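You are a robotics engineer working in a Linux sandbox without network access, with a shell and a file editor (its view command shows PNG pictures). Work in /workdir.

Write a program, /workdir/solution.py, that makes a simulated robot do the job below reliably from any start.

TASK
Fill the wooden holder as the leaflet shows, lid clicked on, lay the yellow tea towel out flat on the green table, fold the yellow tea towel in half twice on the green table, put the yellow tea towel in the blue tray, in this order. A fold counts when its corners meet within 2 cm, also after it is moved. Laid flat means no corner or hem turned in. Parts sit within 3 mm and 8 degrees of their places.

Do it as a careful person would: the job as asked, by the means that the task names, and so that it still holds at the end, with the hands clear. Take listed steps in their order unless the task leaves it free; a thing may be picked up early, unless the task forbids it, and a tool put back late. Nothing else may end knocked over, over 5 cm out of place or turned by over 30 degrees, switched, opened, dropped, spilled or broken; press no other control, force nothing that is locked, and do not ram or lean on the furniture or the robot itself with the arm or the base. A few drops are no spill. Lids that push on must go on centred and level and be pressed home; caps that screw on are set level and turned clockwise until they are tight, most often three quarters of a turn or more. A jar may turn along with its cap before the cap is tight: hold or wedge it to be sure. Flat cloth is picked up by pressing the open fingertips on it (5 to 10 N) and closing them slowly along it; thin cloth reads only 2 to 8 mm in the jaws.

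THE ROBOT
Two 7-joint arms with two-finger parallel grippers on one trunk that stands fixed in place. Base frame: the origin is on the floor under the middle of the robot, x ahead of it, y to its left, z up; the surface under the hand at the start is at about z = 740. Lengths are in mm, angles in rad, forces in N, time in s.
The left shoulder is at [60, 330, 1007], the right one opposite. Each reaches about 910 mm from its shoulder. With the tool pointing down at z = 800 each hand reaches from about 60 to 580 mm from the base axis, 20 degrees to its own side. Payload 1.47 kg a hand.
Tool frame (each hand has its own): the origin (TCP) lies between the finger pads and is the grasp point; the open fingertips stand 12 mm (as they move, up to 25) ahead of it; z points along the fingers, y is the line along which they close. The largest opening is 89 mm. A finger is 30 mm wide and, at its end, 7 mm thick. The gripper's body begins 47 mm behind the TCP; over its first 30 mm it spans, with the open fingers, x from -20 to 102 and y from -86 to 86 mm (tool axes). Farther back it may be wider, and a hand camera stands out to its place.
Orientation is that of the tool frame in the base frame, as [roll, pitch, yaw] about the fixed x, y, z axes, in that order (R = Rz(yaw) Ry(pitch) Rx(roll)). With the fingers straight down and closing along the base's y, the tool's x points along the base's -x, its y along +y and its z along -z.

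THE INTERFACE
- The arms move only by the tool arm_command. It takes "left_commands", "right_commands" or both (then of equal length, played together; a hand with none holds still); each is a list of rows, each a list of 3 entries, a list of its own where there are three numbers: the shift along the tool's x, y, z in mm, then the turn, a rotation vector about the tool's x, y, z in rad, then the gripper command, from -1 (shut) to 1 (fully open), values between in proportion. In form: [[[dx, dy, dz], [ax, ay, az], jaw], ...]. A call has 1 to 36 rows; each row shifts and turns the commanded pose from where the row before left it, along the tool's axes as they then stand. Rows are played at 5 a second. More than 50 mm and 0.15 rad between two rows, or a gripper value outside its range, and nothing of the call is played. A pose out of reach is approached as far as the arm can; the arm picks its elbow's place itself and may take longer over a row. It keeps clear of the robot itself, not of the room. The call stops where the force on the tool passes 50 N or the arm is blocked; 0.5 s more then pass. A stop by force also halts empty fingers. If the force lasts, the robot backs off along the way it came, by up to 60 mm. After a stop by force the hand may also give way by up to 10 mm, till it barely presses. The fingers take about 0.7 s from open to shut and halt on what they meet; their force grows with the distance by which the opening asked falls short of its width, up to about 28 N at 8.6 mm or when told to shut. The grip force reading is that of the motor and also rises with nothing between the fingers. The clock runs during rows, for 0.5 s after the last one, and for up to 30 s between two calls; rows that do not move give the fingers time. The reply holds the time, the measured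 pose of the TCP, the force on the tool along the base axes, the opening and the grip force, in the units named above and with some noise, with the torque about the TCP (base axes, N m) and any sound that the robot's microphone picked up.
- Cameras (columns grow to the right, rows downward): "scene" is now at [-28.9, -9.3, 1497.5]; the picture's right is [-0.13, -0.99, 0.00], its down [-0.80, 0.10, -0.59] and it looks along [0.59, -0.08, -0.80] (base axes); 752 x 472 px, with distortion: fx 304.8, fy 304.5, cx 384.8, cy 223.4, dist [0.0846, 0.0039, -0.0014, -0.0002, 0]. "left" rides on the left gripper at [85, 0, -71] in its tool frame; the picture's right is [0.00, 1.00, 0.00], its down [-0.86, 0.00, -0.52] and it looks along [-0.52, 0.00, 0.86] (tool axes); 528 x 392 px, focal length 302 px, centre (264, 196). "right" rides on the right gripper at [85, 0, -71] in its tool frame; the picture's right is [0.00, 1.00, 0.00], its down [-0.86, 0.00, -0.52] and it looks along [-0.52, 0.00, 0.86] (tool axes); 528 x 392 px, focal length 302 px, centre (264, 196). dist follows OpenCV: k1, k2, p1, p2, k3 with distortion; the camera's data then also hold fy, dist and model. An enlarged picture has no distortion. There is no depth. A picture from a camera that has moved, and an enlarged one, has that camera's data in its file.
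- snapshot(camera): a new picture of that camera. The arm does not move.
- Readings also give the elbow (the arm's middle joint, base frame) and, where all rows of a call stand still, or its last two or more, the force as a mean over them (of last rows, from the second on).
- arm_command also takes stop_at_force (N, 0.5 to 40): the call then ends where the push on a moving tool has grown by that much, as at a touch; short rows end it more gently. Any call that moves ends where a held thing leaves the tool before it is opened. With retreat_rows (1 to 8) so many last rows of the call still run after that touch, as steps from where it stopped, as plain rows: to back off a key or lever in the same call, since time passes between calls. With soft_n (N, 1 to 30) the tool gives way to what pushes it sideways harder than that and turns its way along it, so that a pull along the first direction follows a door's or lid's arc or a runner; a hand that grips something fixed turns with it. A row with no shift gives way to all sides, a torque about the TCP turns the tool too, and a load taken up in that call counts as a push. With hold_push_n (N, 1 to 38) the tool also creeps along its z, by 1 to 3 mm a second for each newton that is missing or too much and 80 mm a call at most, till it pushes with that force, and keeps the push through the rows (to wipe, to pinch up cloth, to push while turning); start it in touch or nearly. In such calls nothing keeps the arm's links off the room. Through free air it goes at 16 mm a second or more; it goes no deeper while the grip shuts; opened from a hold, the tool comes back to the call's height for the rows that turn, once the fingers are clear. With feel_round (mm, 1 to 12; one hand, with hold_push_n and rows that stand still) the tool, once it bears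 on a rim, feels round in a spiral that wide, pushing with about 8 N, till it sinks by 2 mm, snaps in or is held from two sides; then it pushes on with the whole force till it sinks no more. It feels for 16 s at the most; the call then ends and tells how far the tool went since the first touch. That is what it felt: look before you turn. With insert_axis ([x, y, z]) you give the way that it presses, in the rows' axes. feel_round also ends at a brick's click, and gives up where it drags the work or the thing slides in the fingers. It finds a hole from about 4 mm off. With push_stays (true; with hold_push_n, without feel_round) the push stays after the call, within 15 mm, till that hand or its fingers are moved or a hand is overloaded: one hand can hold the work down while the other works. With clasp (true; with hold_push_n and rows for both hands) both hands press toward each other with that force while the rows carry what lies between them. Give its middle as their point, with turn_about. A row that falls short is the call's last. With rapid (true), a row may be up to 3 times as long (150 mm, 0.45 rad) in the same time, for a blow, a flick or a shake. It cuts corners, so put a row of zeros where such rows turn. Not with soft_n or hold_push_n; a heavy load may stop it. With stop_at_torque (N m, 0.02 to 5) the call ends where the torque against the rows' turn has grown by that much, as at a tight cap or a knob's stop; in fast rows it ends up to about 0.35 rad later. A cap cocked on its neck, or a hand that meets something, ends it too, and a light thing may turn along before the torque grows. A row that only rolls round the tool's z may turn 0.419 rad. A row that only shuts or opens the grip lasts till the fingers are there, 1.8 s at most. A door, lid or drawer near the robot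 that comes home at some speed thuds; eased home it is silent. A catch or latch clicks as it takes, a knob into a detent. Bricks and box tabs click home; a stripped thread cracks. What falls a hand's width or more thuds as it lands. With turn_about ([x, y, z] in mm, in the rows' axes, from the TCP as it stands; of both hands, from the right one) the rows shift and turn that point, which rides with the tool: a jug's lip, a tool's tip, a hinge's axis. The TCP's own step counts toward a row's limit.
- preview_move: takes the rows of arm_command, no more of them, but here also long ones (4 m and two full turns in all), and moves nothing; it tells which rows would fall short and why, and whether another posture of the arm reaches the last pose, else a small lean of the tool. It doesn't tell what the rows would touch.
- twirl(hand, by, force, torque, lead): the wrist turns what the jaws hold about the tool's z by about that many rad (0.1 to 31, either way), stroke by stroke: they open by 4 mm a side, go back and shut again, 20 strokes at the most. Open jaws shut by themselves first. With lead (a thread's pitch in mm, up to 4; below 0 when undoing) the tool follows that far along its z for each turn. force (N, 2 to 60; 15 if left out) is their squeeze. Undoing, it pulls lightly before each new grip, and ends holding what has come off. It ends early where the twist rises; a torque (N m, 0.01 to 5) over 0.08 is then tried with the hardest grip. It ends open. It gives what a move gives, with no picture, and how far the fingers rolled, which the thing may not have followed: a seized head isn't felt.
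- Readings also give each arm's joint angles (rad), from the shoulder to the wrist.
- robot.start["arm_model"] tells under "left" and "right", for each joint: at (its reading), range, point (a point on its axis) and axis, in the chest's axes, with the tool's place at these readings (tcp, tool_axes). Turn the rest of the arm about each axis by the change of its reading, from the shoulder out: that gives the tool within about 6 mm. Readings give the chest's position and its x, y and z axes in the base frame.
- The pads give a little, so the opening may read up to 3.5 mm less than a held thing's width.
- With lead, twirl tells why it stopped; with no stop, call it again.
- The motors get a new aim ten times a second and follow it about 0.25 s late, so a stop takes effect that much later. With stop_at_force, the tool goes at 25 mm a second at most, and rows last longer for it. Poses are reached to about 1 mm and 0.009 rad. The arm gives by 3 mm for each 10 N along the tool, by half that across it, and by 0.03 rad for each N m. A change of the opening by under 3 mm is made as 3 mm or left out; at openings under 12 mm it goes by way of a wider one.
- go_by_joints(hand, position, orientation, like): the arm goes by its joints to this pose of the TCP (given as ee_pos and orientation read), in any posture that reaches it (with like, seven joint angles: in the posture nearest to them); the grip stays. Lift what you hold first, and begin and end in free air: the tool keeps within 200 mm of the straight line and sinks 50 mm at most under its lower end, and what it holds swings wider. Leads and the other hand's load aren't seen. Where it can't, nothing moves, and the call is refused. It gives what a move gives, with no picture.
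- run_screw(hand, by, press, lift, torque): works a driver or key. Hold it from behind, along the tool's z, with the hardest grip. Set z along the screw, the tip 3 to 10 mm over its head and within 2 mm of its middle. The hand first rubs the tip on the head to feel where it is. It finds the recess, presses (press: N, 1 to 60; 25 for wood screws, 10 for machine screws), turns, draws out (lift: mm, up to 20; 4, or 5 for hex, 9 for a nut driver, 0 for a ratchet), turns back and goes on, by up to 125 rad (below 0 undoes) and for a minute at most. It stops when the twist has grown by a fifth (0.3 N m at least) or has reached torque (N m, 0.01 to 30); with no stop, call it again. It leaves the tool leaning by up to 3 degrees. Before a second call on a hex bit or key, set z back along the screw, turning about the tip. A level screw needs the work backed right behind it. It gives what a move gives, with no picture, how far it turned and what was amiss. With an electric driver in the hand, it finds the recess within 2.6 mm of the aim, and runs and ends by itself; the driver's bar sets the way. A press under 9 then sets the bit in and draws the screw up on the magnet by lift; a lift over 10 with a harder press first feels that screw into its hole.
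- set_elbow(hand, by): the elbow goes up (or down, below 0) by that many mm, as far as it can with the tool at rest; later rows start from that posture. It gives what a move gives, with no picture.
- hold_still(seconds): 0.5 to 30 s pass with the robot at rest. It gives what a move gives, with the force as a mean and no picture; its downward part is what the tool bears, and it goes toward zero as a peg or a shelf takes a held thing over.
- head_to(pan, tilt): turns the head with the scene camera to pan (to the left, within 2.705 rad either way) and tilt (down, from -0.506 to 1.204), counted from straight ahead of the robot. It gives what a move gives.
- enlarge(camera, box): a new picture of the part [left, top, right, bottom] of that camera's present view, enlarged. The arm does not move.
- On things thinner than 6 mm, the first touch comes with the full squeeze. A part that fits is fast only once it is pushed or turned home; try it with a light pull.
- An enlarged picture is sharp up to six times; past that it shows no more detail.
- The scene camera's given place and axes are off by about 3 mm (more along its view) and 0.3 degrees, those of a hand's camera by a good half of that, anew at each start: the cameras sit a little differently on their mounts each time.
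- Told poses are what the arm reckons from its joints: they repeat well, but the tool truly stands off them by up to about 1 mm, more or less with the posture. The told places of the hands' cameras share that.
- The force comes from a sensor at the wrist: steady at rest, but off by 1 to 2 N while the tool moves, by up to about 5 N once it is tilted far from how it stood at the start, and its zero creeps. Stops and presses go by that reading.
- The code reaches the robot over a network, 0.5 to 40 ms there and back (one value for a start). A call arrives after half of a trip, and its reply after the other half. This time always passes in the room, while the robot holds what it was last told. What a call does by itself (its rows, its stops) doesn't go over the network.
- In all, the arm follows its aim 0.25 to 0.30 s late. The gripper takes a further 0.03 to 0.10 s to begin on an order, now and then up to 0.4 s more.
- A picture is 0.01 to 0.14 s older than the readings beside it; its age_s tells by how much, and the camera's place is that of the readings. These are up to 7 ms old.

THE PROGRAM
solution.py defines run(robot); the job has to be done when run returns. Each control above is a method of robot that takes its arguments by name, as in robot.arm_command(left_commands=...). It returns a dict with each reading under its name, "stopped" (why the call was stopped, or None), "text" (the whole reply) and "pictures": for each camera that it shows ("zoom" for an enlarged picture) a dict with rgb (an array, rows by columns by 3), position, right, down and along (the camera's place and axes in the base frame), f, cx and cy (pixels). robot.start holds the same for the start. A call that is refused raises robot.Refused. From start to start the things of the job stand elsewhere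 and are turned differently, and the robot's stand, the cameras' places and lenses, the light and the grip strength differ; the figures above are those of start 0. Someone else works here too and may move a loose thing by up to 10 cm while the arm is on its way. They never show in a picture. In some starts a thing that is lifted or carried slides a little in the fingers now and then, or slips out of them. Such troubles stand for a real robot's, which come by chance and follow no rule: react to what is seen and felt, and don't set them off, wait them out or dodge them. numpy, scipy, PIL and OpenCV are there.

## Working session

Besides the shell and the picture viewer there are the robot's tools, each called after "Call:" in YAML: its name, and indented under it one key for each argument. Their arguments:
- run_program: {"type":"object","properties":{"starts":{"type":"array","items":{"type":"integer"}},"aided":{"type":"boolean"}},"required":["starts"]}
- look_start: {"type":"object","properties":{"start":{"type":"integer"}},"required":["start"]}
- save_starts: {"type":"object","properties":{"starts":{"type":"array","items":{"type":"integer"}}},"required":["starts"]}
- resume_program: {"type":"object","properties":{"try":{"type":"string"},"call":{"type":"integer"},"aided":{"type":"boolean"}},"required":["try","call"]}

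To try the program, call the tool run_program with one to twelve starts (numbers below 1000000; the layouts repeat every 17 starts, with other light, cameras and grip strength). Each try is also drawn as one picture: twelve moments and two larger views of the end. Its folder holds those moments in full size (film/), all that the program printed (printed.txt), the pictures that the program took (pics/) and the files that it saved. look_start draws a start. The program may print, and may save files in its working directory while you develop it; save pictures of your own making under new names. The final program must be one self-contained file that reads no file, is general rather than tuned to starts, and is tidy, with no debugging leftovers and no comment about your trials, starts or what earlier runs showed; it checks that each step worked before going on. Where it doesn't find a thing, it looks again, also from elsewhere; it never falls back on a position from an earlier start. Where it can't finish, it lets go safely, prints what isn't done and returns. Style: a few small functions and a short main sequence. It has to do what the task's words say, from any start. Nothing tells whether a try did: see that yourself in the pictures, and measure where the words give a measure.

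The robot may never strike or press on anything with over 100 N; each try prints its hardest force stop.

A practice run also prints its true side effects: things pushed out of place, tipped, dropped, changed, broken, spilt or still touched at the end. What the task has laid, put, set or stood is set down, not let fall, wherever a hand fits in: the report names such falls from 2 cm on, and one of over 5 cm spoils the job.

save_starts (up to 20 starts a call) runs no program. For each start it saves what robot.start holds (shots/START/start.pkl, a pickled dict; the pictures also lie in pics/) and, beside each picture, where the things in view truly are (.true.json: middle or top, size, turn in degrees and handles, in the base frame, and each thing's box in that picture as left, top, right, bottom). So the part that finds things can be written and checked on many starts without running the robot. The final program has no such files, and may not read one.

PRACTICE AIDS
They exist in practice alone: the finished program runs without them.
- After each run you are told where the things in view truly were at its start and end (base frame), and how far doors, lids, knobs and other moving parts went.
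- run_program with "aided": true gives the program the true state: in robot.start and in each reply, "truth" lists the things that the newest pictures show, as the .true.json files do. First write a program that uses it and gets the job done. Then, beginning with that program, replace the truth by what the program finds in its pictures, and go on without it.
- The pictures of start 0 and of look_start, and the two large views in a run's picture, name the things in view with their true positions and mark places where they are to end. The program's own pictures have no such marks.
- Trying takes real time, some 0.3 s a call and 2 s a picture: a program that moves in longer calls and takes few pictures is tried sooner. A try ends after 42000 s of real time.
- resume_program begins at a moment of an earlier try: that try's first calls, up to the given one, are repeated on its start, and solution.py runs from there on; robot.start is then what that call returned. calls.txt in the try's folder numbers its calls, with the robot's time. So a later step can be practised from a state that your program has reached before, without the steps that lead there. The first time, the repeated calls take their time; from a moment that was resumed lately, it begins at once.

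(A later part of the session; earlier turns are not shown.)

```bash
cd /workdir; cat dev/holder.py; cat dev/dbg.py
```

```text
# ---------------------------------------------------------------- filling the holder

HAND = "left"
CLEAR = TABLE + 78  # a carried part's underside passes over everything at this height
PECKS = np.vstack([[0, 0], circle(1, 6), circle(1.9, 12), circle(2.8, 16)]) - [0.9, 0]  # in the hand's axes


def finger_blinds(rig):
    """Solids that hold the two fingers."""
    hand, gap = rig.pose(HAND), rig.width(HAND)
    finger = prism(box(37, 22), -finger_reach(gap) - 2, 40)
    return [placed(hand, finger + [0, side * (gap / 2 + 9), 0]) for side in (-1, 1)]


def grasp_pose(part, at, turn, pitch):
    """The hand's pose when it holds the part whose underside is at `at`."""
    tips = placed(at, [0, 0, part.tips + 15 * np.sin(pitch) * (part.tips < 10)])
    return tips_at(pose(at, 0, turn, pitch * heading(turn)), tips, part.width)


def room_around(view, part, at, table):
    """A map of how far the table is free around a part."""
    grid = Map(at[:2] - 90, at[:2] + 90, 1.5)
    taken = grid.layer(view, ~colours(view)["green"], TABLE + 15) > 0.5
    taken &= ((grid.xy > table[0] + 15) & (grid.xy < table[1] - 15)).all(-1)
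    for solid in solids_of(part):
        own = view.on_plane(view.pixels(placed(at, solid)), TABLE + 15)
        taken &= ~ndimage.binary_dilation(grid.filled(own), iterations=3)
    taken[0, 0] = True
    return grid, ndimage.distance_transform_edt(~taken) * grid.cell


class Filling:
    """Puts the parts into the holder, with the left hand."""

    def __init__(self, rig, table):
        self.rig, self.table = rig, table
        self.filled, self.spots, self.holder = [], {}, None
        self.levels = []  # the table's height as the hand's camera has seen it

    def levelled(self, p):
        return pose(p, np.median(self.levels), p[3])

    def overviews(self):
        """Views of the parts' side of the table: the head's first, then the hand's from several places."""
        rig, (low, high) = self.rig, self.table
        rig.park(HAND)
        area = np.array([[low[0], high[1]], [low[0], high[1] - 700], [low[0] + 480, high[1] - 350]])
        yield rig.close_view("scene", rig.view("scene"), at_height(area, TABLE))
        for ahead, across in [(120, 170), (330, 170), (330, 430), (120, 430), (120, 700)]:
            yield rig.look(HAND, (min(low[0] + ahead, 650), high[1] - across), 260)

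    def seat(self, part):
        return pose(placed(self.holder, part.seat), self.holder[2] + part.seat[2], self.holder[3])

    def seated_solids(self):
        return [placed(self.seat(part), solid * [1.1, 1.1, 1]) for part in self.filled for solid in solids_of(part)]

    def is_loose(self, xy):
        inside = (abs(turned(xy - self.holder[:2], -self.holder[3])) < np.array(HOLDER[:2]) / 2).all()
        return not inside and (xy > self.table[0] - 25).all() and (xy < self.table[1] + 25).all()

    def survey(self, view):
        """Notes where the view shows the parts that are still to go in."""
        grid = Map(self.table[0] + [-25, 350], self.table[1] + [-100, 25], 1.25)
        for part in RINGS + [STAMPS[0], POT, LID]:
            if part.kind == "stamp" or part not in self.filled:
                self.spots[self.key(part)] = [xy for xy in spot_parts(view, grid, part) if self.is_loose(xy)][:6]

    @staticmethod
    def key(part):
        return part.kind if part.kind == "stamp" else part.name

    def find_holder(self):
        """Fixes the holder's pose with the hand's camera, starting where it was seen last."""
        rig, views, guess = self.rig, self.overviews(), self.holder
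        while True:
            if guess is not None:
                rig.rise(HAND, TABLE + 160)
                rig.move({HAND: upright(HAND, guess, TABLE + 210)}, step=30, rest=1)
                view = rig.view(HAND)
                found = spot_holder(view, Map(guess[:2] - 260, guess[:2] + 260, 4), self.filled)
                note("holder", guess, found)
                if found is not None:
                    break
            view = next(views, None)
            if view is None:
                raise Trouble("the holder is nowhere to be seen")
            guess = spot_holder(view, Map(*self.table, 4), self.filled)
            if guess is not None and self.holder is None:
                self.holder = guess
                self.survey(view)
        if self.levels:
            found[3] = self.holder[3] + wrap(found[3] - self.holder[3], np.pi)
        elif np.linalg.norm(self.holder[:2] - found[:2]) < 15:
            rig.scene_error = self.holder[:3] - at_height(found[:2], TABLE)
        self.levels.append(found[2])
        self.holder = self.levelled(found)
        return view

    def inspect(self, xy, parts):
        """Looks at a place from above; gives (part, pose, view) if one of the parts stands there or near."""
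        for _ in range(2):
            view = self.rig.look(HAND, xy, 130)
            near = [spot for spot in spot_parts(view, Map(xy - 140, xy + 140, 1.25), parts[0]) if self.is_loose(spot)]
            if not near:
                note("nothing at", xy, parts[0].name)
                return None
            last, xy = xy, min(near, key=lambda spot: np.linalg.norm(spot - xy))
            if np.linalg.norm(xy - last) < 30:
                break
        close = self.rig.close_view(HAND, view, prism(box(75, 75) + xy, TABLE, TABLE + 50))
        p, share, part = max(((*fit_loose(close, part, xy), part) for part in parts), key=lambda fit: fit[1])
        note("inspect", part.name, p[:4], share)
        if share < (0.75 if part.kind == "stamp" else 0.55):
            return None
        self.levels.append(p[2])
        return part, self.levelled(p), view

    def find(self, parts):
        views = self.overviews()
        while True:
            spots = self.spots.get(self.key(parts[0]), [])
            while spots:
                if found := self.inspect(spots.pop(0), parts):
                    return found
            view = next(views, None)
            if view is None:
                raise Trouble(f"the {parts[0].name} is nowhere to be seen")
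            self.survey(view)

    def choose_grasp(self, part, at, view):
        """The hand's pose on the part: with room for the fingers, and in reach here and over the seat."""
        grid, room = room_around(view, part, at, self.table)
        fingers = np.array([[x, side * (part.width / 2 + y)] for x in range(-16, 17, 4) for y in (5, 12, 19)
                            for side in (-1, 1)])
        choices = []
        for twist in np.arange(-2.0, 2.01, 0.1):
            turn = bearing(HAND, at) + twist
            for pitch in np.arange(0, 0.4, 0.04):
                grasp = grasp_pose(part, raised(at, TABLE - np.median(self.levels)), turn, pitch)
                over = carried(grasp, at, self.goal(part, at, grasp))
                if in_reach(HAND, raised(grasp, 70)) and in_reach(HAND, raised(over, 70)):
                    free = min(grid.value(room, turned(fingers, turn) + at[:2]).min(), 10)
                    choices.append((abs(twist) + abs(over[3] - bearing(HAND, over)) + 12 * pitch - free, grasp))
                    break
        if not choices:
            raise Trouble(f"the {part.name} is out of reach")
        return min(choices, key=lambda choice: choice[0])[1]

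    def goal(self, part, held, hand):
        """The pose on its seat that the held part gets to with the wrist least turned."""
        seat = self.seat(part)
        turn = held[3] + bearing(HAND, seat) - hand[3]
        if part.sides:
            turn += wrap(seat[3] - turn, 2 * np.pi / part.sides)
        elif part.kind != "ring":  # the fingers pass between the stamps' stems
            turn += wrap(seat[3] - bearing(HAND, seat), np.pi / 2)
        return pose(seat, seat[2], turn)

    def holds(self, part):
        return abs(self.rig.width(HAND) - part.width + 1.5) < 4

    def grip(self, part):
        """Shuts the fingers on the part; tells whether they hold it."""
        rig, here = self.rig, self.rig.pose(HAND)
        rig.move({HAND: here}, gap=part.width + 4, rest=1)
        rig.move({HAND: here}, gap=part.width - 10, rest=2)
        if self.holds(part):
            return True
        note("EMPTY", rig.width(HAND))
        self.let_go(part)
        return False

    def let_go(self, part):
        self.rig.move({HAND: self.rig.pose(HAND)}, gap=part.width + 10, rest=2)

    def pick(self, part, at, view):
        """Grips the part; gives its pose between the fingers, or None."""
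        rig, grasp = self.rig, self.choose_grasp(part, at, view)
        above = raised(grasp, part.height - part.tips + 12)
        rig.move({HAND: [raised(grasp, 70), above]}, gap=part.width + 18, step=30, rest=2)
        view = rig.view(HAND)
        seen, share = fit_pose(view, part_edges(view, part), at, [3, 3, 0, 0.1 * bool(part.sides), 0, 0],
                               finger_blinds(rig))
        note("pregrasp", (seen - at)[:4], share, grasp[3:])
        if share < 0.15 or np.linalg.norm(seen[:2] - at[:2]) > (12 if share > 0.7 else 5):
            keep("pregrasp", view, at=at, part=part.name, blinds=finger_blinds(rig))
            return None
        grasp[:2] += seen[:2] - at[:2]
        if rig.move({HAND: grasp}, step=5, stop_at_force=6) or not self.grip(part):
            note("BUMP")
            return None
        across = heading(grasp[3] + np.pi / 2)
        seen[:2] -= (seen[:2] - rig.pose(HAND)[:2]) @ across * across
        return seen

    def carry(self, held, to, **options):
        """Moves the held part to a pose; gives the pose that it has then."""
        hand = self.rig.pose(HAND)
        self.rig.move({HAND: carried(hand, held, to)}, **options)
        return carried(held, hand, self.rig.pose(HAND))

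    def compare(self, part, held):
        """Fits the held part and the holder in one picture; gives the part's pose and whether the holder is there."""
        rig = self.rig
        view, blinds = rig.view(HAND), finger_blinds(rig)
        close = rig.close_view(HAND, view, placed(held, prism(circle(max(part.width, 36) / 2 + 6), 0, part.height)))
        edges, spin = part_edges(close, part), 0.1 * bool(part.sides)
        seen, share = fit_pose(close, edges, held, [2, 2, 0, spin, 0.03, 0.03], blinds)
        slid, better = fit_pose(close, edges, held, [4, 4, 4, 3 * spin, 0.1, 0.1], blinds, (8, 5, 3, 1.5, 0.8))
        note("   free fit", np.r_[(slid - held)[:3] @ frame(rig.pose(HAND)), np.degrees((slid - held)[3:])], better)
        if better > share + 0.2:
            seen, share = slid, better
        blinds += [placed(seen, solid * [1.15, 1.15, 1]) for solid in solids_of(part)] + self.seated_solids()
        holder, agree = fit_pose(view, holder_edges(view, self.filled), self.levelled(self.holder),
                                 [5, 5, 0, 0.1, 0, 0], blinds, (9, 5, 3, 1.5, 0.8))
        note("compare part", np.r_[(seen - held)[:3] @ frame(rig.pose(HAND)), np.degrees((seen - held)[3:])], round(share, 2),
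             "holder", np.r_[(holder - self.holder)[:3], np.degrees((holder - self.holder)[3])], round(agree, 2))
        keep("compare", view, close=vars(close), held=held, seen=seen, holder=holder, guess=self.holder, blinds=blinds,
             part=part.name, hand=rig.pose(HAND), width=rig.width(HAND), filled=[p.name for p in self.filled])
        if agree > 0.45:
            self.holder = holder
        return seen if share > 0.3 else held, agree > 0.45

    def align(self, part, held):
        """Brings the held part over its seat; gives its pose, or None if it has left the fingers."""
        rig = self.rig
        held = self.carry(held, raised(held, CLEAR - held[2]), step=20)
        for _ in range(6):
            if self.holds(part):
                goal = self.goal(part, held, rig.pose(HAND))
                held = self.carry(held, raised(goal, CLEAR - goal[2]), step=20, rest=2)
            if not self.holds(part):
                return None
            held, there = self.compare(part, held)
            if not there:
                hand = rig.pose(HAND)
                self.find_holder()
                held = carried(held, hand, rig.pose(HAND))
            elif np.linalg.norm((held - self.goal(part, held, rig.pose(HAND)))[[0, 1, 3]] * [1, 1, 60]) < 6:
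                return held
        raise Trouble("the holder does not keep its place")

    def insert(self, part, held):
        """Lowers the part into its seat and lets go of it there; tells whether that worked."""
        for pecks in (PECKS[:7], PECKS[:19], PECKS):
            held = self.align(part, held)
            if held is None:
                return False
            goal = self.goal(part, held, self.rig.pose(HAND))
            held = self.carry(held, raised(goal, held[2] - goal[2]))
            held = self.carry(held, raised(goal, part.depth + 4), step=12, rest=1)
            for offset in turned(pecks, self.rig.pose(HAND)[3]):
                aim = goal + np.r_[offset, 0, 0, 0, 0]
                held = self.carry(held, raised(aim, part.depth + 3), rest=1)
                held = self.carry(held, raised(aim, -3), step=1.5, stop_at_force=4)
                note("down", offset, (held - goal)[:3], self.rig.force(HAND), self.rig.width(HAND), (self.rig.state["stopped"] or "")[:60])
                if not self.holds(part):
                    return False
                if held[2] - goal[2] < 3:
                    self.let_go(part)
                    return True
                held = self.carry(held, raised(held, goal[2] + part.depth + 3 - held[2]))
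        raise Trouble(f"the {part.name} does not go into its seat")

    def is_seated(self, part, view):
        """Whether a view from above the holder shows the part in its seat."""
        seat = self.seat(part)
        close = self.rig.close_view(HAND, view, placed(seat, prism(circle(40), 0, part.height)))
        p, share = fit_pose(close, part_edges(close, part), seat, [3, 3, 3, 0.1 * bool(part.sides), 0.1, 0.1])
        note("seated?", part.name, p - seat, share)
        return share > 0.4 and np.linalg.norm((p - seat)[:3]) < 3.5 and np.linalg.norm((p - seat)[3:]) < 0.13

    def recover(self, part, home):
        """Sees where a part has fallen, and stands it on its old place if it leans; tells whether it is seated."""
        rig, xy = self.rig, self.rig.pose(HAND)[:2]
        note("SLIPPED", rig.width(HAND), xy, rig.state["stopped"])
        if np.linalg.norm(xy - self.seat(part)[:2]) < 60 and self.is_seated(part, self.find_holder()):
            return True
        for reach in (130, 30):
            view = rig.look(HAND, xy, 60 + reach + 60 * (reach < 50))
            at, share = fit_fallen(view, part, xy, reach, [(done, self.seat(done)) for done in self.filled])
            note("fallen", at, share, [t for n, t in TAP.truth.items() if part.name.split()[0] in n])
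            keep("fallen", view, at=at, part=part.name, xy=xy, holder=self.holder, filled=[p.name for p in self.filled])
            xy = at[:2]
        tilt = np.linalg.norm(at[4:])
        if share > 0.4 and (tilt > 0.12 or not self.is_loose(xy)):
            turn = bearing(HAND, xy) + (wrap(angle_of(at[4:]) - bearing(HAND, xy), np.pi) if tilt > 0.12 else 0)
            grasp = grasp_pose(part, at, turn, np.clip(at[4:] @ heading(turn), -0.35, 0.8))
            rig.move({HAND: raised(grasp, 70)}, gap=part.width + 18, rest=1)
            rig.move({HAND: grasp}, step=5, stop_at_force=6)
            if self.grip(part):
                held = self.carry(at, raised(at, max(CLEAR + 10 - at[2], 40)), step=20)
                level = pose(home, CLEAR, at[3])
                held = self.carry(self.carry(held, level, step=20), raised(level, TABLE + 25 - CLEAR), step=20)
                self.carry(held, raised(level, TABLE - 5 - CLEAR), step=3, stop_at_force=4)
                self.let_go(part)
                xy = home[:2]
        self.spots[self.key(part)].insert(0, xy)
        return False

    def click_lid(self):
        """Presses the lid home with the shut fingers."""
        rig = self.rig
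        top = raised(self.seat(LID), LID.height)
        for _ in range(3):
            rig.rise(HAND, top[2] + 60)
            above = tips_at(upright(HAND, top, top[2] + 45), top[:3] + [0, 0, 12], 0)
            rig.move({HAND: above}, gap=0, rest=2)
            rig.sounds.clear()
            rig.move({HAND: raised(above, -20)}, step=1.5, stop_at_force=5)
            note("touch", (rig.pose(HAND) - above)[:3])
            for _ in range(14):
                force = rig.force(HAND)
                if rig.sounds or np.linalg.norm(force) > 41:
                    break
                rig.move({HAND: rig.pose(HAND) + np.r_[0.15 * force[:2], -2.5, 0, 0, 0]}, step=1)
                note("pressed", (rig.pose(HAND) - above)[:3], rig.force(HAND), rig.sounds, rig.state["stopped"])
            rig.rise(HAND)
            if any("snap" in sound or "click" in sound for sound in rig.sounds):
                return
        raise Trouble("the lid did not click")

    def place(self, parts):
        """Puts one of these parts into the holder."""
        for _ in range(8):
            part, at, view = self.find(parts)
            held = self.pick(part, at, view)
            if held is None:
                self.spots[self.key(part)].insert(0, at[:2])
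            elif self.insert(part, held) or self.recover(part, at):
                self.filled.append(part)
                return
        raise Trouble(f"the {part.name} is not in the holder")

    def fill(self):
        self.find_holder()
        for parts in [[ring] for ring in RINGS] + [STAMPS] * 4 + [[POT], [LID]]:
            self.place([part for part in parts if part not in self.filled])
        self.click_lid()
        view = self.find_holder()
        keep("filled", view, holder=self.holder)
        for part in STAMPS + [RINGS[-1], LID]:
            self.is_seated(part, view)

# ---- development helpers
import pickle, time, os
np.set_printoptions(precision=2, suppress=True, linewidth=200)
TAP = None; LOG = []
class Tap:
    """Wraps the robot: keeps the truth."""
    def __init__(s, robot):
        global TAP
        TAP = s
        s._r = robot; s.start = robot.start; s.Refused = robot.Refused; s.truth = {}; s.n = 0; s.last = None; s.t0 = time.time(); s.t = 0
        s._note(robot.start)
    def _note(s, r):
        for t in r.get('truth') or []: s.truth[t['name']] = t
        s.last = r; s.t = r.get('time', s.t)
        return r
    def __getattr__(s, name):
        def f(**kw):
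            r = getattr(s._r, name)(**kw); s.n += 1
            if 'sound' in r.get('text', '') or 'heard' in r.get('text', ''): note('SOUND', [l for l in r['text'].split('\n') if 'sound' in l or 'heard' in l])
            return s._note(r)
        return f
def note(*a):
    with open('notes.txt', 'a') as f:
        print(f'[{TAP.n} {TAP.t:.0f}s]', *[round(float(x), 2) if isinstance(x, (float, np.floating)) else x for x in a], file=f)
def keep(tag, v, **kw):
    with open('log.pkl', 'ab') as f:
        pickle.dump(dict(tag=tag, n=TAP.n, **(vars(v) if v is not None else {}), **kw), f)
def show(g, tag, h):
    r = g.state
    note(f"{tag} {h[0]} {np.round(g.pose(h)[:3],1).tolist()} {np.round(g.pose(h)[3:],2).tolist()} F={r[h+'_contact_force']} w={r[h+'_grip_width']} {'STOP '+r['stopped'][:70] if r['stopped'] else ''}")
def towel_state():
    t = TAP.truth.get('yellow tea towel')
    if not t: return ()
    C = np.array(t['own_corners'])
    return (C.astype(int).tolist(), 'open', t['lies_open'], 'top', t['top_z'], 'sides', np.linalg.norm(C - np.roll(C, -1, 0), axis=1).round(), 'diag', np.linalg.norm(C[:2] - C[2:], axis=1).round())
def towel_note(tag, view, cloth):
    note(tag.upper(), 'area', round(cloth.area / 1000), cloth.lengths().round(), [round(float(c.quality), 2) for c in cloth.corners[:5]], *towel_state())
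    keep(tag, view, truth=TAP.truth.get('yellow tea towel'), low=cloth.grid.low, high=cloth.grid.xy[-1, -1])
def towel_peek(rig, tag, *a):
    v = rig.view('scene')
    note('  ' + tag, *a, *towel_state())
    keep('peek ' + tag, v, truth=TAP.truth.get('yellow tea towel'))
def towel_close(rig, tag, xy, *a):
    v = rig.view('scene')
    note('  ' + tag, *a, *towel_state())
    keep('close ' + tag, rig.close_view('scene', v, prism(box(340, 340) + xy[:2], TABLE, TABLE + 120)), truth=TAP.truth.get('yellow tea towel'))
def true_miss(xy):
    t = TAP.truth.get('yellow tea towel')
    return 'miss %d' % np.linalg.norm(np.array(t['own_corners'])[:, :2] - xy, axis=1).min() if t else ''
```

```bash
cd /workdir; cat dev/m18.py dev/m15.py dev/m19.py; grep -h PINCHED runs/029_start*/notes.txt | cut -c1-200 | grep EMPTY | awk '{print}' | head -70
```

```text
import sys,re,glob,collections
pre=sys.argv[1]
for run in sorted(glob.glob(f'/workdir/runs/{pre}*')):
    out=[]; pend=[]
    for l in open(run+'/notes.txt'):
        m=re.match(r'\[(\d+) (\d+)s\] +(\S+) ?(.*)',l)
        if not m: continue
        n,t,k,r=m.groups(); w=r.split()
        if k in('OBSERVE','FOLD1','FOLD2','TRAY'): out.append(f'| {n}{"" if k[0]=="O" else " "+k} a{w[1]}')
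        elif k=='pinch':
            q=re.search(r'\] (-?[\d.]+)',r); mm=re.search(r'miss (\d+)',r)
            out.append(f'{w[0][0]}{float(q[1]):.1f}'+(f'm{mm[1]}' if mm else ''))
        elif k=='PINCHED' and w[4]!='ok': out.append('EMPTY')
        elif k=='HEM': out.append(f'HEM{float(w[0]):.1f}/{float(w[1]):.0f}')
        elif k=='stretched': out.append('S%d'%float(w[0]))
        elif k=='STAGE': out.append('STAGE'+w[0])
        elif k=='PART1': out.append(f'holder {t}s')
        elif k in('LOST','NOT','stopped','TROUBLE','ASTRAY'): out.append(k+(w[0] if k=='NOT' else '')+n)
    print(run[-7:],' '.join(out))
from m13 import *
# usage: m15.py run [first] [last] : sheet of observations
ims=[]
for a in sys.argv[2:]:
    run,*rng=a.split(':'); lo,hi=(int(rng[0]),int(rng[1])) if rng else (0,9999)
    for d in loadlog(run):
        if 'low' in d and lo<=d['n']<=hi:
            v=mkview(d); c=Cloth(v,d['low']-[30,0],d['high']); T=np.array(d['truth']['own_corners']) if d.get('truth') else None
            ims.append(draw_cloth(v,c,T,text=f"{run[9:]}:{d['n']}"))
sheet(ims,int(sys.argv[1]),k=0.62)
from off import *
# usage: m19.py cols width run:lo:hi[:tagprefix] ... : raw kept pictures
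ims=[]
for a in sys.argv[3:]:
    run,lo,hi,*tag=a.split(':')
    for d in loadlog(run):
        if int(lo)<=d['n']<=int(hi) and 'rgb' in d and (not tag or any(d['tag'].startswith(t) for t in tag[0].split(','))):
            im=bgr(d['rgb'])
            if d['tag'].startswith('peek') and im.shape[1]>700: im=cv2.resize(im[40:400,150:630],None,fx=1.5,fy=1.5,interpolation=cv2.INTER_CUBIC)
            cv2.putText(im,f"{run[9:]}:{d['n']} {d['tag']}",(5,22),0,.7,(0,0,255),2); ims.append(im)
mont(ims,'/workdir/view/m.png',int(sys.argv[1]),int(sys.argv[2]))
[240 316s] PINCHED left 56.0 0 8 EMPTY [0.6] 3.1 [0.0] [0.0] [-0.49  0.    0.  ]
[251 335s] PINCHED left 56.0 0 8 EMPTY [0.8] 3.9 [0.0] [0.0] [-0.51  0.    0.  ]
[262 354s] PINCHED left 56.0 0 8 EMPTY [0.7] 3.1 [0.0] [0.0] [-0.53  0.    0.  ]
[273 371s] PINCHED left 56.0 0 8 EMPTY [0.9] 3.9 [0.0] [0.0] [-0.54  0.    0.  ]
[316 466s] PINCHED right 56.0 0 8 EMPTY [2.1] 2.9 [0.0] [0.0] [0.85 0.   0.  ]
[383 621s] PINCHED right 56.0 0 8 EMPTY [0.6] 9.4 [0.0] [0.0] [-0.65  0.12 -0.09]
[427 719s] PINCHED right 56.0 0 8 EMPTY [0.7] 4.8 [0.0] [0.0] [0.27 0.43 0.12]
[448 762s] PINCHED right 56.0 0 8 EMPTY [4.0] 4.4 [0.0] [0.0] [-0.91  0.    0.  ]
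[469 804s] PINCHED right 56.0 0 8 EMPTY [1.8] 4.0 [0.0] [0.0] [1.01 0.   0.  ]
[490 847s] PINCHED right 56.0 0 8 EMPTY [1.8] 4.4 [0.0] [0.0] [-0.75  0.    0.  ]
[241 296s] PINCHED right 56.0 0 8 EMPTY [25.9] 0.0 [56.0] [56.0] [0.8 0.  0. ]
[251 310s] PINCHED right 56.0 0 8 EMPTY [23.3] 0.0 [56.0] [56.0] [0.92 0.   0.  ]
[261 322s] PINCHED right 56.0 0 8 EMPTY [24.9] 0.0 [56.0] [56.0] [0.87 0.   0.  ]
[304 422s] PINCHED right 56.0 0 8 EMPTY [24.5] 0.0 [56.0] [56.0] [-0.86  0.    0.  ]
[481 851s] PINCHED right 56.0 0 8 EMPTY [1.2] 8.8 [0.0] [0.0] [0.54 0.21 0.13]
[254 356s] PINCHED right 56.0 0 8 EMPTY [25.2] 0.0 [55.8] [55.8] [1.46 0.   0.  ]
[274 391s] PINCHED right 56.0 0 8 EMPTY [26.3] 0.0 [55.8] [55.8] [1.42 0.   0.  ]
[371 622s] PINCHED right 56.0 0 8 EMPTY [26.5] 0.0 [56.4] [56.4] [-0.43  0.    0.  ]
[273 389s] PINCHED right 56.0 0 8 EMPTY [0.2] 4.4 [0.0] [0.0] [-0.16  0.49 -0.08]
[363 601s] PINCHED right 56.0 0 8 EMPTY [25.2] 0.0 [55.9] [55.9] [0.15 0.   0.  ]
[384 646s] PINCHED left 56.0 0 8 EMPTY [0.3] 5.0 [0.0] [0.0] [0.14 0.35 0.05]
[398 667s] PINCHED right 56.0 0 8 EMPTY [25.7] 0.0 [55.9] [55.9] [0.17 0.   0.  ]
[492 886s] PINCHED right 56.0 0 8 EMPTY [25.0] 0.0 [55.9] [56.4] [-1.13  0.    0.  ]
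[224 269s] PINCHED left 56.0 0 8 EMPTY [2.6] 5.2 [0.0] [0.0] [-0.93  0.    0.  ]
[322 492s] PINCHED right 56.0 0 8 EMPTY [24.6] 0.0 [56.4] [56.4] [0.83 0.   0.  ]
[342 533s] PINCHED right 56.0 0 8 EMPTY [24.4] 0.0 [56.0] [56.4] [0.95 0.   0.  ]
[479 865s] PINCHED left 56.0 0 8 EMPTY [3.4] 4.4 [1.3] [0.0] [-0.93  0.    0.  ]
[277 335s] PINCHED right 56.0 0 8 EMPTY [5.2] 4.3 [0.0] [0.0] [1.25 0.   0.  ]
[335 466s] PINCHED right 56.0 0 8 EMPTY [25.0] 0.0 [56.3] [56.3] [0.54 0.   0.  ]
[345 480s] PINCHED right 56.0 0 8 EMPTY [25.1] 0.0 [56.3] [56.3] [0.54 0.   0.  ]
[355 492s] PINCHED right 56.0 0 8 EMPTY [25.3] 0.0 [56.3] [56.3] [0.54 0.   0.  ]
[365 504s] PINCHED right 56.0 0 8 EMPTY [25.0] 0.0 [56.3] [56.3] [0.54 0.   0.  ]
[375 517s] PINCHED right 56.0 0 8 EMPTY [25.0] 0.0 [56.3] [56.3] [0.54 0.   0.  ]
[385 528s] PINCHED right 56.0 0 8 EMPTY [25.2] 0.0 [56.3] [56.3] [0.54 0.   0.  ]
[395 540s] PINCHED right 56.0 0 8 EMPTY [25.2] 0.0 [56.3] [56.3] [0.53 0.   0.  ]
[405 553s] PINCHED right 56.0 0 8 EMPTY [25.2] 0.0 [56.3] [56.3] [0.53 0.   0.  ]
[415 563s] PINCHED right 56.0 0 8 EMPTY [25.1] 0.0 [56.3] [56.3] [0.53 0.   0.  ]
[425 574s] PINCHED right 56.0 0 8 EMPTY [24.8] 0.0 [56.3] [56.3] [0.54 0.   0.  ]
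[435 585s] PINCHED right 56.0 0 8 EMPTY [25.1] 0.0 [56.3] [56.3] [0.54 0.   0.  ]
[445 597s] PINCHED right 56.0 0 8 EMPTY [25.3] 0.0 [56.3] [56.3] [0.54 0.   0.  ]
[455 609s] PINCHED right 56.0 0 8 EMPTY [25.3] 0.0 [56.3] [56.3] [0.55 0.   0.  ]
[465 622s] PINCHED right 56.0 0 8 EMPTY [25.3] 0.0 [56.3] [56.3] [0.55 0.   0.  ]
[475 635s] PINCHED right 56.0 0 8 EMPTY [25.2] 0.0 [56.3] [56.3] [0.54 0.   0.  ]
[485 645s] PINCHED right 56.0 0 8 EMPTY [25.0] 0.0 [56.3] [56.3] [0.54 0.   0.  ]
[495 658s] PINCHED right 56.0 0 8 EMPTY [24.9] 0.0 [56.3] [56.3] [0.55 0.   0.  ]
[505 671s] PINCHED right 56.0 0 8 EMPTY [25.5] 0.0 [56.3] [56.3] [0.53 0.   0.  ]
[515 682s] PINCHED right 56.0 0 8 EMPTY [24.9] 0.0 [56.3] [56.3] [0.54 0.   0.  ]
[525 694s] PINCHED right 56.0 0 8 EMPTY [25.0] 0.0 [56.3] [56.3] [0.54 0.   0.  ]
[535 706s] PINCHED right 56.0 0 8 EMPTY [25.3] 0.0 [56.3] [56.3] [0.54 0.   0.  ]
[545 717s] PINCHED right 56.0 0 8 EMPTY [25.2] 0.0 [56.3] [56.3] [0.53 0.   0.  ]
[555 728s] PINCHED right 56.0 0 8 EMPTY [25.1] 0.0 [56.3] [56.3] [0.54 0.   0.  ]
[565 740s] PINCHED right 56.0 0 8 EMPTY [25.4] 0.0 [56.3] [56.3] [0.54 0.   0.  ]
[575 751s] PINCHED right 56.0 0 8 EMPTY [25.5] 0.0 [56.3] [56.3] [0.54 0.   0.  ]
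[585 763s] PINCHED right 56.0 0 8 EMPTY [25.2] 0.0 [56.3] [56.3] [0.54 0.   0.  ]
[595 776s] PINCHED right 56.0 0 8 EMPTY [25.0] 0.0 [56.3] [56.3] [0.54 0.   0.  ]
[605 787s] PINCHED right 56.0 0 8 EMPTY [24.8] 0.0 [56.3] [56.3] [0.55 0.   0.  ]
[615 798s] PINCHED right 56.0 0 8 EMPTY [25.3] 0.0 [56.3] [56.3] [0.53 0.   0.  ]
[625 810s] PINCHED right 56.0 0 8 EMPTY [25.2] 0.0 [56.3] [56.3] [0.54 0.   0.  ]
[635 823s] PINCHED right 56.0 0 8 EMPTY [25.1] 0.0 [56.3] [56.3] [0.54 0.   0.  ]
[645 835s] PINCHED right 56.0 0 8 EMPTY [25.5] 0.0 [56.3] [56.3] [0.54 0.   0.  ]
[655 847s] PINCHED right 56.0 0 8 EMPTY [25.0] 0.0 [56.3] [56.3] [0.55 0.   0.  ]
[665 858s] PINCHED right 56.0 0 8 EMPTY [25.3] 0.0 [56.3] [56.3] [0.53 0.   0.  ]
[675 870s] PINCHED right 56.0 0 8 EMPTY [24.9] 0.0 [56.3] [56.3] [0.55 0.   0.  ]
[685 883s] PINCHED right 56.0 0 8 EMPTY [25.1] 0.0 [56.3] [56.3] [0.54 0.   0.  ]
[695 893s] PINCHED right 56.0 0 8 EMPTY [25.2] 0.0 [56.3] [56.3] [0.55 0.   0.  ]
[298 396s] PINCHED right 56.0 0 8 EMPTY [25.8] 0.0 [55.5] [55.5] [0.45 0.   0.  ]
[251 342s] PINCHED right 56.0 0 8 EMPTY [25.1] 0.0 [55.6] [55.6] [0.9 0.  0. ]
[272 387s] PINCHED right 56.0 0 8 EMPTY [15.1] 5.5 [0.0] [0.0] [0.47 0.09 0.05]
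[316 497s] PINCHED right 56.0 0 8 EMPTY [0.6] 4.5 [0.0] [0.0] [0.2  0.1  0.02]
[336 538s] PINCHED right 56.0 0 8 EMPTY [25.3] 0.0 [56.0] [56.0] [-0.32  0.    0.  ]
```

```bash
cd /workdir; ls runs/029_start40; sed -n 326,346p runs/029_start40/calls.txt | cut -c1-420; grep -n "^\[33[0-9]" runs/029_start40/notes.txt | cut -c1-260
```

```text
calls.txt
film
film.png
log.pkl
notes.txt
pics
printed.txt
solution.py
326 454.6 s arm_command
327 455.6 s arm_command
328 457.8 s go_by_joints
329 459.9 s go_by_joints
330 459.9 s snapshot
331 460.0 s enlarge
332 462.7 s arm_command
333 464.3 s arm_command
334 465.4 s arm_command
335 466.4 s arm_command
336 467.3 s arm_command
337 468.3 s arm_command
338 469.2 s arm_command
339 471.4 s go_by_joints
340 471.4 s snapshot
341 471.5 s enlarge
342 475.0 s arm_command
343 477.3 s arm_command
344 478.4 s arm_command
345 479.5 s arm_command
346 480.5 s arm_command
107:[331 460s] OBSERVE area 80 [344. 239. 424. 206.] [0.73, 0.66, 0.17, 0.11, 0.06] [[416, -277, 741], [571, -364, 745], [462, 62, 741], [540, 76, 743]] open 0.5 top 785.0 sides [178. 440.  79. 374.] diag [342. 441.]
108:[331 460s] pinch right [ 419.3  -284.78] 0.66 -2.6 miss 8
109:[335 466s] PINCHED right 56.0 0 8 EMPTY [25.0] 0.0 [56.3] [56.3] [0.54 0.   0.  ]
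```

```bash
cd /workdir; python3 dev/m18.py 029 | cut -c1-900
```

```text
start34 ASTRAY196 holder 243s | 209 a32 r0.2m57 | 222 a28 r0.4m4 | 235 a43 l0.0m64 EMPTY | 246 a43 l0.0m65 EMPTY | 257 a43 l0.0m64 EMPTY | 268 a43 l0.0m64 EMPTY | 279 a43 l0.1m102 r0.1m25 S241 | 305 a82 l0.1m120 r0.7m62 EMPTY | 326 a74 l0.7m5 r0.2m4 S202 | 350 a123 r0.4m26 S354 | 367 a105 | 372 a103 l0.5m3 r0.1m108 EMPTY | 393 a95 l0.1m60 r0.1m82 S348 | 416 a104 l0.6m1 r0.0m80 EMPTY | 437 a95 l0.8m5 r0.3m114 EMPTY | 458 a105 l0.4m1 r0.2m58 EMPTY | 479 a94 l0.4m9 r0.3m126 EMPTY | 500 a103 TROUBLE500
start35 holder 284s | 237 a46 r0.0m54 EMPTY | 247 a46 r0.0m50 EMPTY | 257 a46 r0.1m62 EMPTY | 267 a46 r0.1m61 l0.6m2 S342 | 289 a78 | 294 a78 l0.7m1 r0.1m103 EMPTY | 314 a75 r0.2m4 l0.1m71 LOST326 | 337 a29 l0.1m2 r0.1m77 S303 | 361 a76 l0.7m1 r0.1m146 S202 | 385 a77 | 391 a81 l0.7m3 r0.2m82 S379 | 414 a56 | 419 a58 r0.6m5 l0.2m119 S357 | 443 a80 l0.5m3 r0.2m85 S388 | 465 a120 | 470 a117 l0.7m2 r0.2m97 EMPTY | 491 a111 l0.2m6 r0.1m70 S172 | 517 a96 TROUBLE517
start36 ASTRAY208 holder 262s | 221 a36 l0.0m4 r0.5m3 S361 | 244 a86 l0.7m1 r0.2m7 EMPTY | 264 a83 l0.5m2 r0.2m24 EMPTY | 284 a80 r0.1m5 l0.1m45 S284 | 308 a99 l0.3m59 r0.1m105 S413 | 331 a71 r0.1m9 l0.0m64 S241 | 356 a128 HEM3.0/315 r1.0m1 l1.0m2 | 377 a88 l1.0m3 r1.0m27 S255 | 401 a134 HEM3.1/311 r1.0m2 l1.0m4 | 422 a91 l1.0m4 r1.0m5 S244 | 446 a142 STAGE0 | 471 FOLD1 a74 STAGE1 | 498 FOLD2 a40 STAGE2 | 511 FOLD2 a39 STAGE2 | 524 FOLD2 a37 | 526 a37 TROUBLE526
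start37 holder 259s | 225 a42 r0.1m28 l0.3m49 S366 | 248 a84 r0.8m4 l0.7m7 S485 | 270 a80 r0.7m6 S347 | 286 a61 | 291 a64 l0.6m4 r0.3m69 S435 | 313 a70 r0.7m3 S338 | 329 a63 | 334 a64 l0.8m3 r0.6m55 S456 | 356 a77 | 361 a78 l0.6m2 r0.0m81 EMPTY | 381 a75 r0.1m38 l0.1m127 S325 | 405 a82 l0.6m2 r0.1m63 S345 | 428 a114 | 434 a112 l0.7m3 r0.6m17 S383 | 456 a120 r0.7m3 S238 | 475 a129 HEM-2.9/311 l1.0m4 r1.0m2 | 496 a98 l1.0m3 r1.0m2 S255 | 520 a137 TROUBLE520
start38 ASTRAY226 holder 287s | 239 a36 r0.2m21 l0.2m35 S340 | 262 a74 l0.7m4 r0.1m103 EMPTY | 283 a74 l0.2m5 r0.0m42 S293 | 308 a82 l0.6m5 r0.1m96 S339 | 331 a74 | 337 a73 l0.6m6 r0.8m2 S498 | 359 a88 r0.5m3 EMPTY | 373 a88 r0.7m4 l0.1m60 EMPTY | 394 a79 r0.4m3 EMPTY | 404 a80 r0.1m11 l0.2m21 S365 | 428 a115 l0.7m4 r0.4m83 S216 | 454 a96 l0.6m35 r0.0m41 ASTRAY465 S465 | 476 a83 | 482 a84 l0.6m3 r0.3m66 EMPTY | 502 a80 TROUBLE502
start39 holder 251s | 219 a36 l0.0m42 EMPTY | 230 a36 r0.0m46 l0.1m54 S275 | 255 a55 l0.7m2 r0.2m12 S391 | 278 a102 | 283 a101 l0.7m3 r0.1m106 S295 | 306 a102 | 312 a101 l0.6m5 r0.1m38 EMPTY | 332 a93 l0.1m18 r0.1m63 EMPTY | 352 a87 r0.1m40 l0.1m89 S390 | 375 a73 r0.3m39 l0.5m34 S392 | 397 a80 | 402 a80 r0.3m9 l0.6m10 S480 | 424 a89 r0.6m2 S229 | 443 a108 l0.6m3 r0.2m69 S228 | 468 a125 r0.6m2 l0.1m55 EMPTY | 489 a107 TROUBLE489
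start40 ASTRAY259 holder 319s | 272 a42 r0.1m14 EMPTY | 283 a42 r0.1m9 l0.1m93 S270 | 308 a61 r0.1m107 l0.0m126 S390 | 331 a80 r0.7m8 EMPTY | 341 a80 r0.7m8 EMPTY | 351 a80 r0.7m8 EMPTY | 361 a80 r0.7m8 EMPTY | 371 a80 r0.7m8 EMPTY | 381 a80 r0.6m8 EMPTY | 391 a80 r0.7m8 EMPTY | 401 a80 r0.7m8 EMPTY | 411 a80 r0.6m8 EMPTY | 421 a80 r0.7m8 EMPTY | 431 a80 r0.7m8 EMPTY | 441 a80 r0.6m8 EMPTY | 451 a80 r0.6m8 EMPTY | 461 a80 r0.6m8 EMPTY | 471 a80 r0.7m8 EMPTY | 481 a80 r0.6m8 EMPTY | 491 a80 r0.7m8 EMPTY | 501 a80 r0.7m8 EMPTY | 511 a80 r0.7m8 EMPTY | 521 a80 r0.7m8 EMPTY | 531 a80 r0.6m8 EMPTY | 541 a80 r0.6m8 EMPTY | 551 a80 r0.7m8 EMPTY | 561 a80 r0.6m8 EMPTY | 571 a80 r0.6m8 EMPTY | 581 a80 r0.6m8 EMPTY | 591 a80 r0.7m8 EMPTY | 601 a80 r0.6m8 EMPTY | 611 a80 r0.6m8 EMPTY | 621 a80 r0.7m8 EMPTY | 631 a80 r0.7m8 EMPTY | 641 a80 r0.7m8 EMPTY | 651 a80 r0.7m8 EMPTY | 661 a80 r0.6m8 EMPTY |
start41 TROUBLE303
start44 ASTRAY204 ASTRAY221 ASTRAY239 TROUBLE239
start46 ASTRAY249 holder 306s | 262 a36 r0.1m51 l0.1m86 S241 | 288 a62 l0.7m0 r0.3m64 EMPTY | 308 a57 l0.1m12 r0.8m29 S276 | 333 a51 r0.1m10 l0.1m86 S344 | 357 a77 r0.6m4 l0.2m62 S288 | 380 a59 HEM-1.9/294 l1.0m2 r1.0m38 | 401 a75 l1.0m7 r1.0m4 S219 | 425 a113 l0.1m25 r0.3m31 S377 | 449 a123 HEM1.4/298 l1.0m3 r1.0m43 S251 | 473 a143 STAGE0 | 498 FOLD1 a74 STAGE1 | 525 FOLD2 a41 | 527 a41 TROUBLE527
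start47 holder 251s | 216 a44 r0.1m17 l0.2m7 S275 | 241 a85 l0.7m2 r0.4m3 EMPTY | 261 a77 l0.1m8 r0.1m109 EMPTY | 282 a74 l0.0m9 r0.1m106 S305 | 305 a65 l0.6m1 r0.1m140 EMPTY | 326 a54 l0.1m97 r0.1m155 EMPTY | 346 a48 r0.8m3 l0.0m54 S233 | 371 a73 l0.6m3 r0.1m60 S196
start50 ASTRAY202 holder 252s | 215 a36 l0.1m52 r0.1m46 S311 | 239 a56 r0.1m12 l0.0m22 S316 | 263 a64 r0.6m4 l0.7m4 S331 | 285 a48 | 290 a49 r0.2m27 l0.1m47 S253 | 315 a36 r0.1m1 l0.0m28 S307 | 339 a39 l0.8m33 r0.0m55 S409 | 361 a81 r0.6m2 S306 | 377 a60 | 382 a62 r0.1m28 EMPTY | 392 a62 r0.1m27 EMPTY | 402 a62 r0.1m27 EMPTY | 412 a62 r0.1m26 EMPTY | 422 a62 r0.1m10 l0.1m75 S186 | 447 a99 l0.5m5 r0.3m111 EMPTY | 467 a89 l0.5m26 r0.1m108 EMPTY | 488 a79 TROUBLE488
```

```bash
cd /workdir/dev; cat m13.py; python3 m15.py 4 029_start40:330:332 029_start35:236:238 029_start35:293:295 029_start36:243:245 029_start36:263:265 029_start37:360:362 029_start38:358:360 029_start38:393:395 029_start39:311:313 029_start34:234:236 029_start34:371:373 029_start34:436:438
```

```text
from off import *
def draw_cloth(v,c,truth=None,res=1.25,text=''):
    g=c.grid; im=np.uint8(np.nan_to_num(sample(v.rgb,v.pixels(at_height(g.xy,741)))))[...,::-1].copy()
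    pts=g.xy[c.mask]
    def px(p): return tuple(int(x) for x in ((np.array(p[:2])-g.low)/g.cell)[::-1].round())
    if len(pts)<10: return im[::-1,::-1].copy()
    for p in c.outline()[::3]: cv2.circle(im,px(p),0,(255,0,255),-1)
    for k in c.corners: cv2.line(im,px(k.xy),px(k.xy+18*heading(k.outward)),(0,0,255) if k.quality>.4 else (255,0,0),2)
    if truth is not None:
        for p in truth: cv2.circle(im,px(p),5,(0,0,0),1)
    lo=np.maximum(((pts.min(0)-50-g.low)/g.cell).astype(int),0); hi=((pts.max(0)+50-g.low)/g.cell).astype(int)
    im=im[lo[0]:hi[0],lo[1]:hi[1]][::-1,::-1].copy()
    for k in c.corners:
        if k.quality>.1:
            u,w=px(k.xy+25*heading(k.outward)); cv2.putText(im,f'{k.quality:.2f}'[1:],(im.shape[1]-1-(u-lo[1])-12,im.shape[0]-1-(w-lo[0])+4),0,.45,(255,255,255),1)
    cv2.putText(im,text,(3,14),0,.5,(255,255,255),1)
    return im
def sheet(ims,cols,out='/workdir/view/m.png',k=1.0):
    ims=[cv2.resize(i,None,fx=k,fy=k,interpolation=cv2.INTER_AREA) for i in ims]; rows=[]
    for i in range(0,len(ims),cols):
        r=ims[i:i+cols]; H=max(x.shape[0] for x in r); rows.append(np.hstack([np.pad(x,((0,H-x.shape[0]+3),(0,3),(0,0))) for x in r]))
    W=max(r.shape[1] for r in rows); cv2.imwrite(out,np.vstack([np.pad(r,((0,0),(0,W-r.shape[1]),(0,0))) for r in rows]))
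if __name__=='__main__':
    ims=[]
    for run in ('008_start8','008_start12'):
        for d in loadlog(run):
            if d['tag'] in('released zoom','flat zoom','pile','corner','tip'):
                v=mkview(d); t0=time.time(); c=Cloth(v,(280,-400),(900,450)); T=np.array(d['truth']['own_corners'])
                print(d['tag'],round(time.time()-t0,2),[(round(k.quality,2),int(np.linalg.norm(T[:,:2]-k.xy,axis=1).min()),k.faults) for k in c.corners if k.quality>.12])
                ims.append(draw_cloth(v,c,T))
    sheet(ims,5)
```

View /workdir/view/m.png

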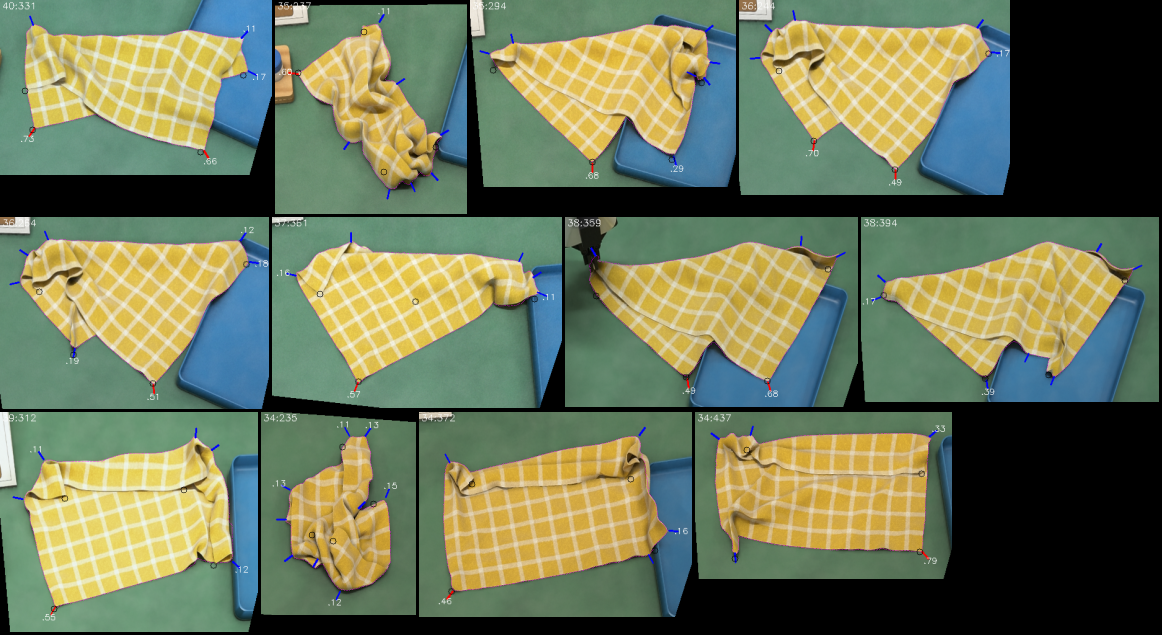

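```bash
cd /workdir/dev; a=""; for x in 34:350 34:367 35:289 35:385 35:414 35:465 37:270 37:286 37:329 37:356 37:428 37:456 38:331 38:359 38:476 39:278 39:306 39:397 39:424 50:285 50:361 50:377 39:443 39:468; do s=${x%:*}; n=${x#*:}; a="$a 029_start$s:$((n-1)):$((n+1))"; done; python3 m15.py 5 $a; grep -h "next?" ../runs/029_start3[45]/notes.txt | grep -v " 0.0[0-9] " | head -20
```

```text
[350 536s]     next? [ 395.14 -235.86] 0.66 473.57 -0.18 False
[350 536s]     next? [414.05  44.11] 0.37 403.6 0.65 True
[367 580s]     next? [500.9   54.09] 0.46 238.2 0.65 False
[367 580s]     next? [ 620.83 -381.16] 0.13 446.91 -0.22 False
[289 387s]     next? [ 519.6  -105.13] 0.72 235.58 0.71 False
[289 387s]     next? [ 530.95 -268.86] 0.28 359.37 0.79 False
[385 623s]     next? [367.38 124.47] 0.58 369.83 0.72 False
[385 623s]     next? [747.53 -95.26] 0.16 191.28 -0.41 False
[385 623s]     next? [363.91 -35.79] 0.13 394.71 -0.29 False
[414 691s]     next? [ 530.99 -270.73] 0.6 350.5 0.98 False
[414 691s]     next? [622.72  42.84] 0.18 46.53 0.85 False
[414 691s]     next? [ 679.36 -365.46] 0.11 417.32 -0.25 False
[414 691s]     next? [ 734.14 -332.6 ] 0.1 389.9 -0.83 False
[465 811s]     next? [479.66 123.75] 0.64 201.97 0.52 False
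[465 811s]     next? [ 688.93 -349.64] 0.42 398.91 -0.62 False
[465 811s]     next? [ 449.63 -334.72] 0.22 440.8 0.22 False
```

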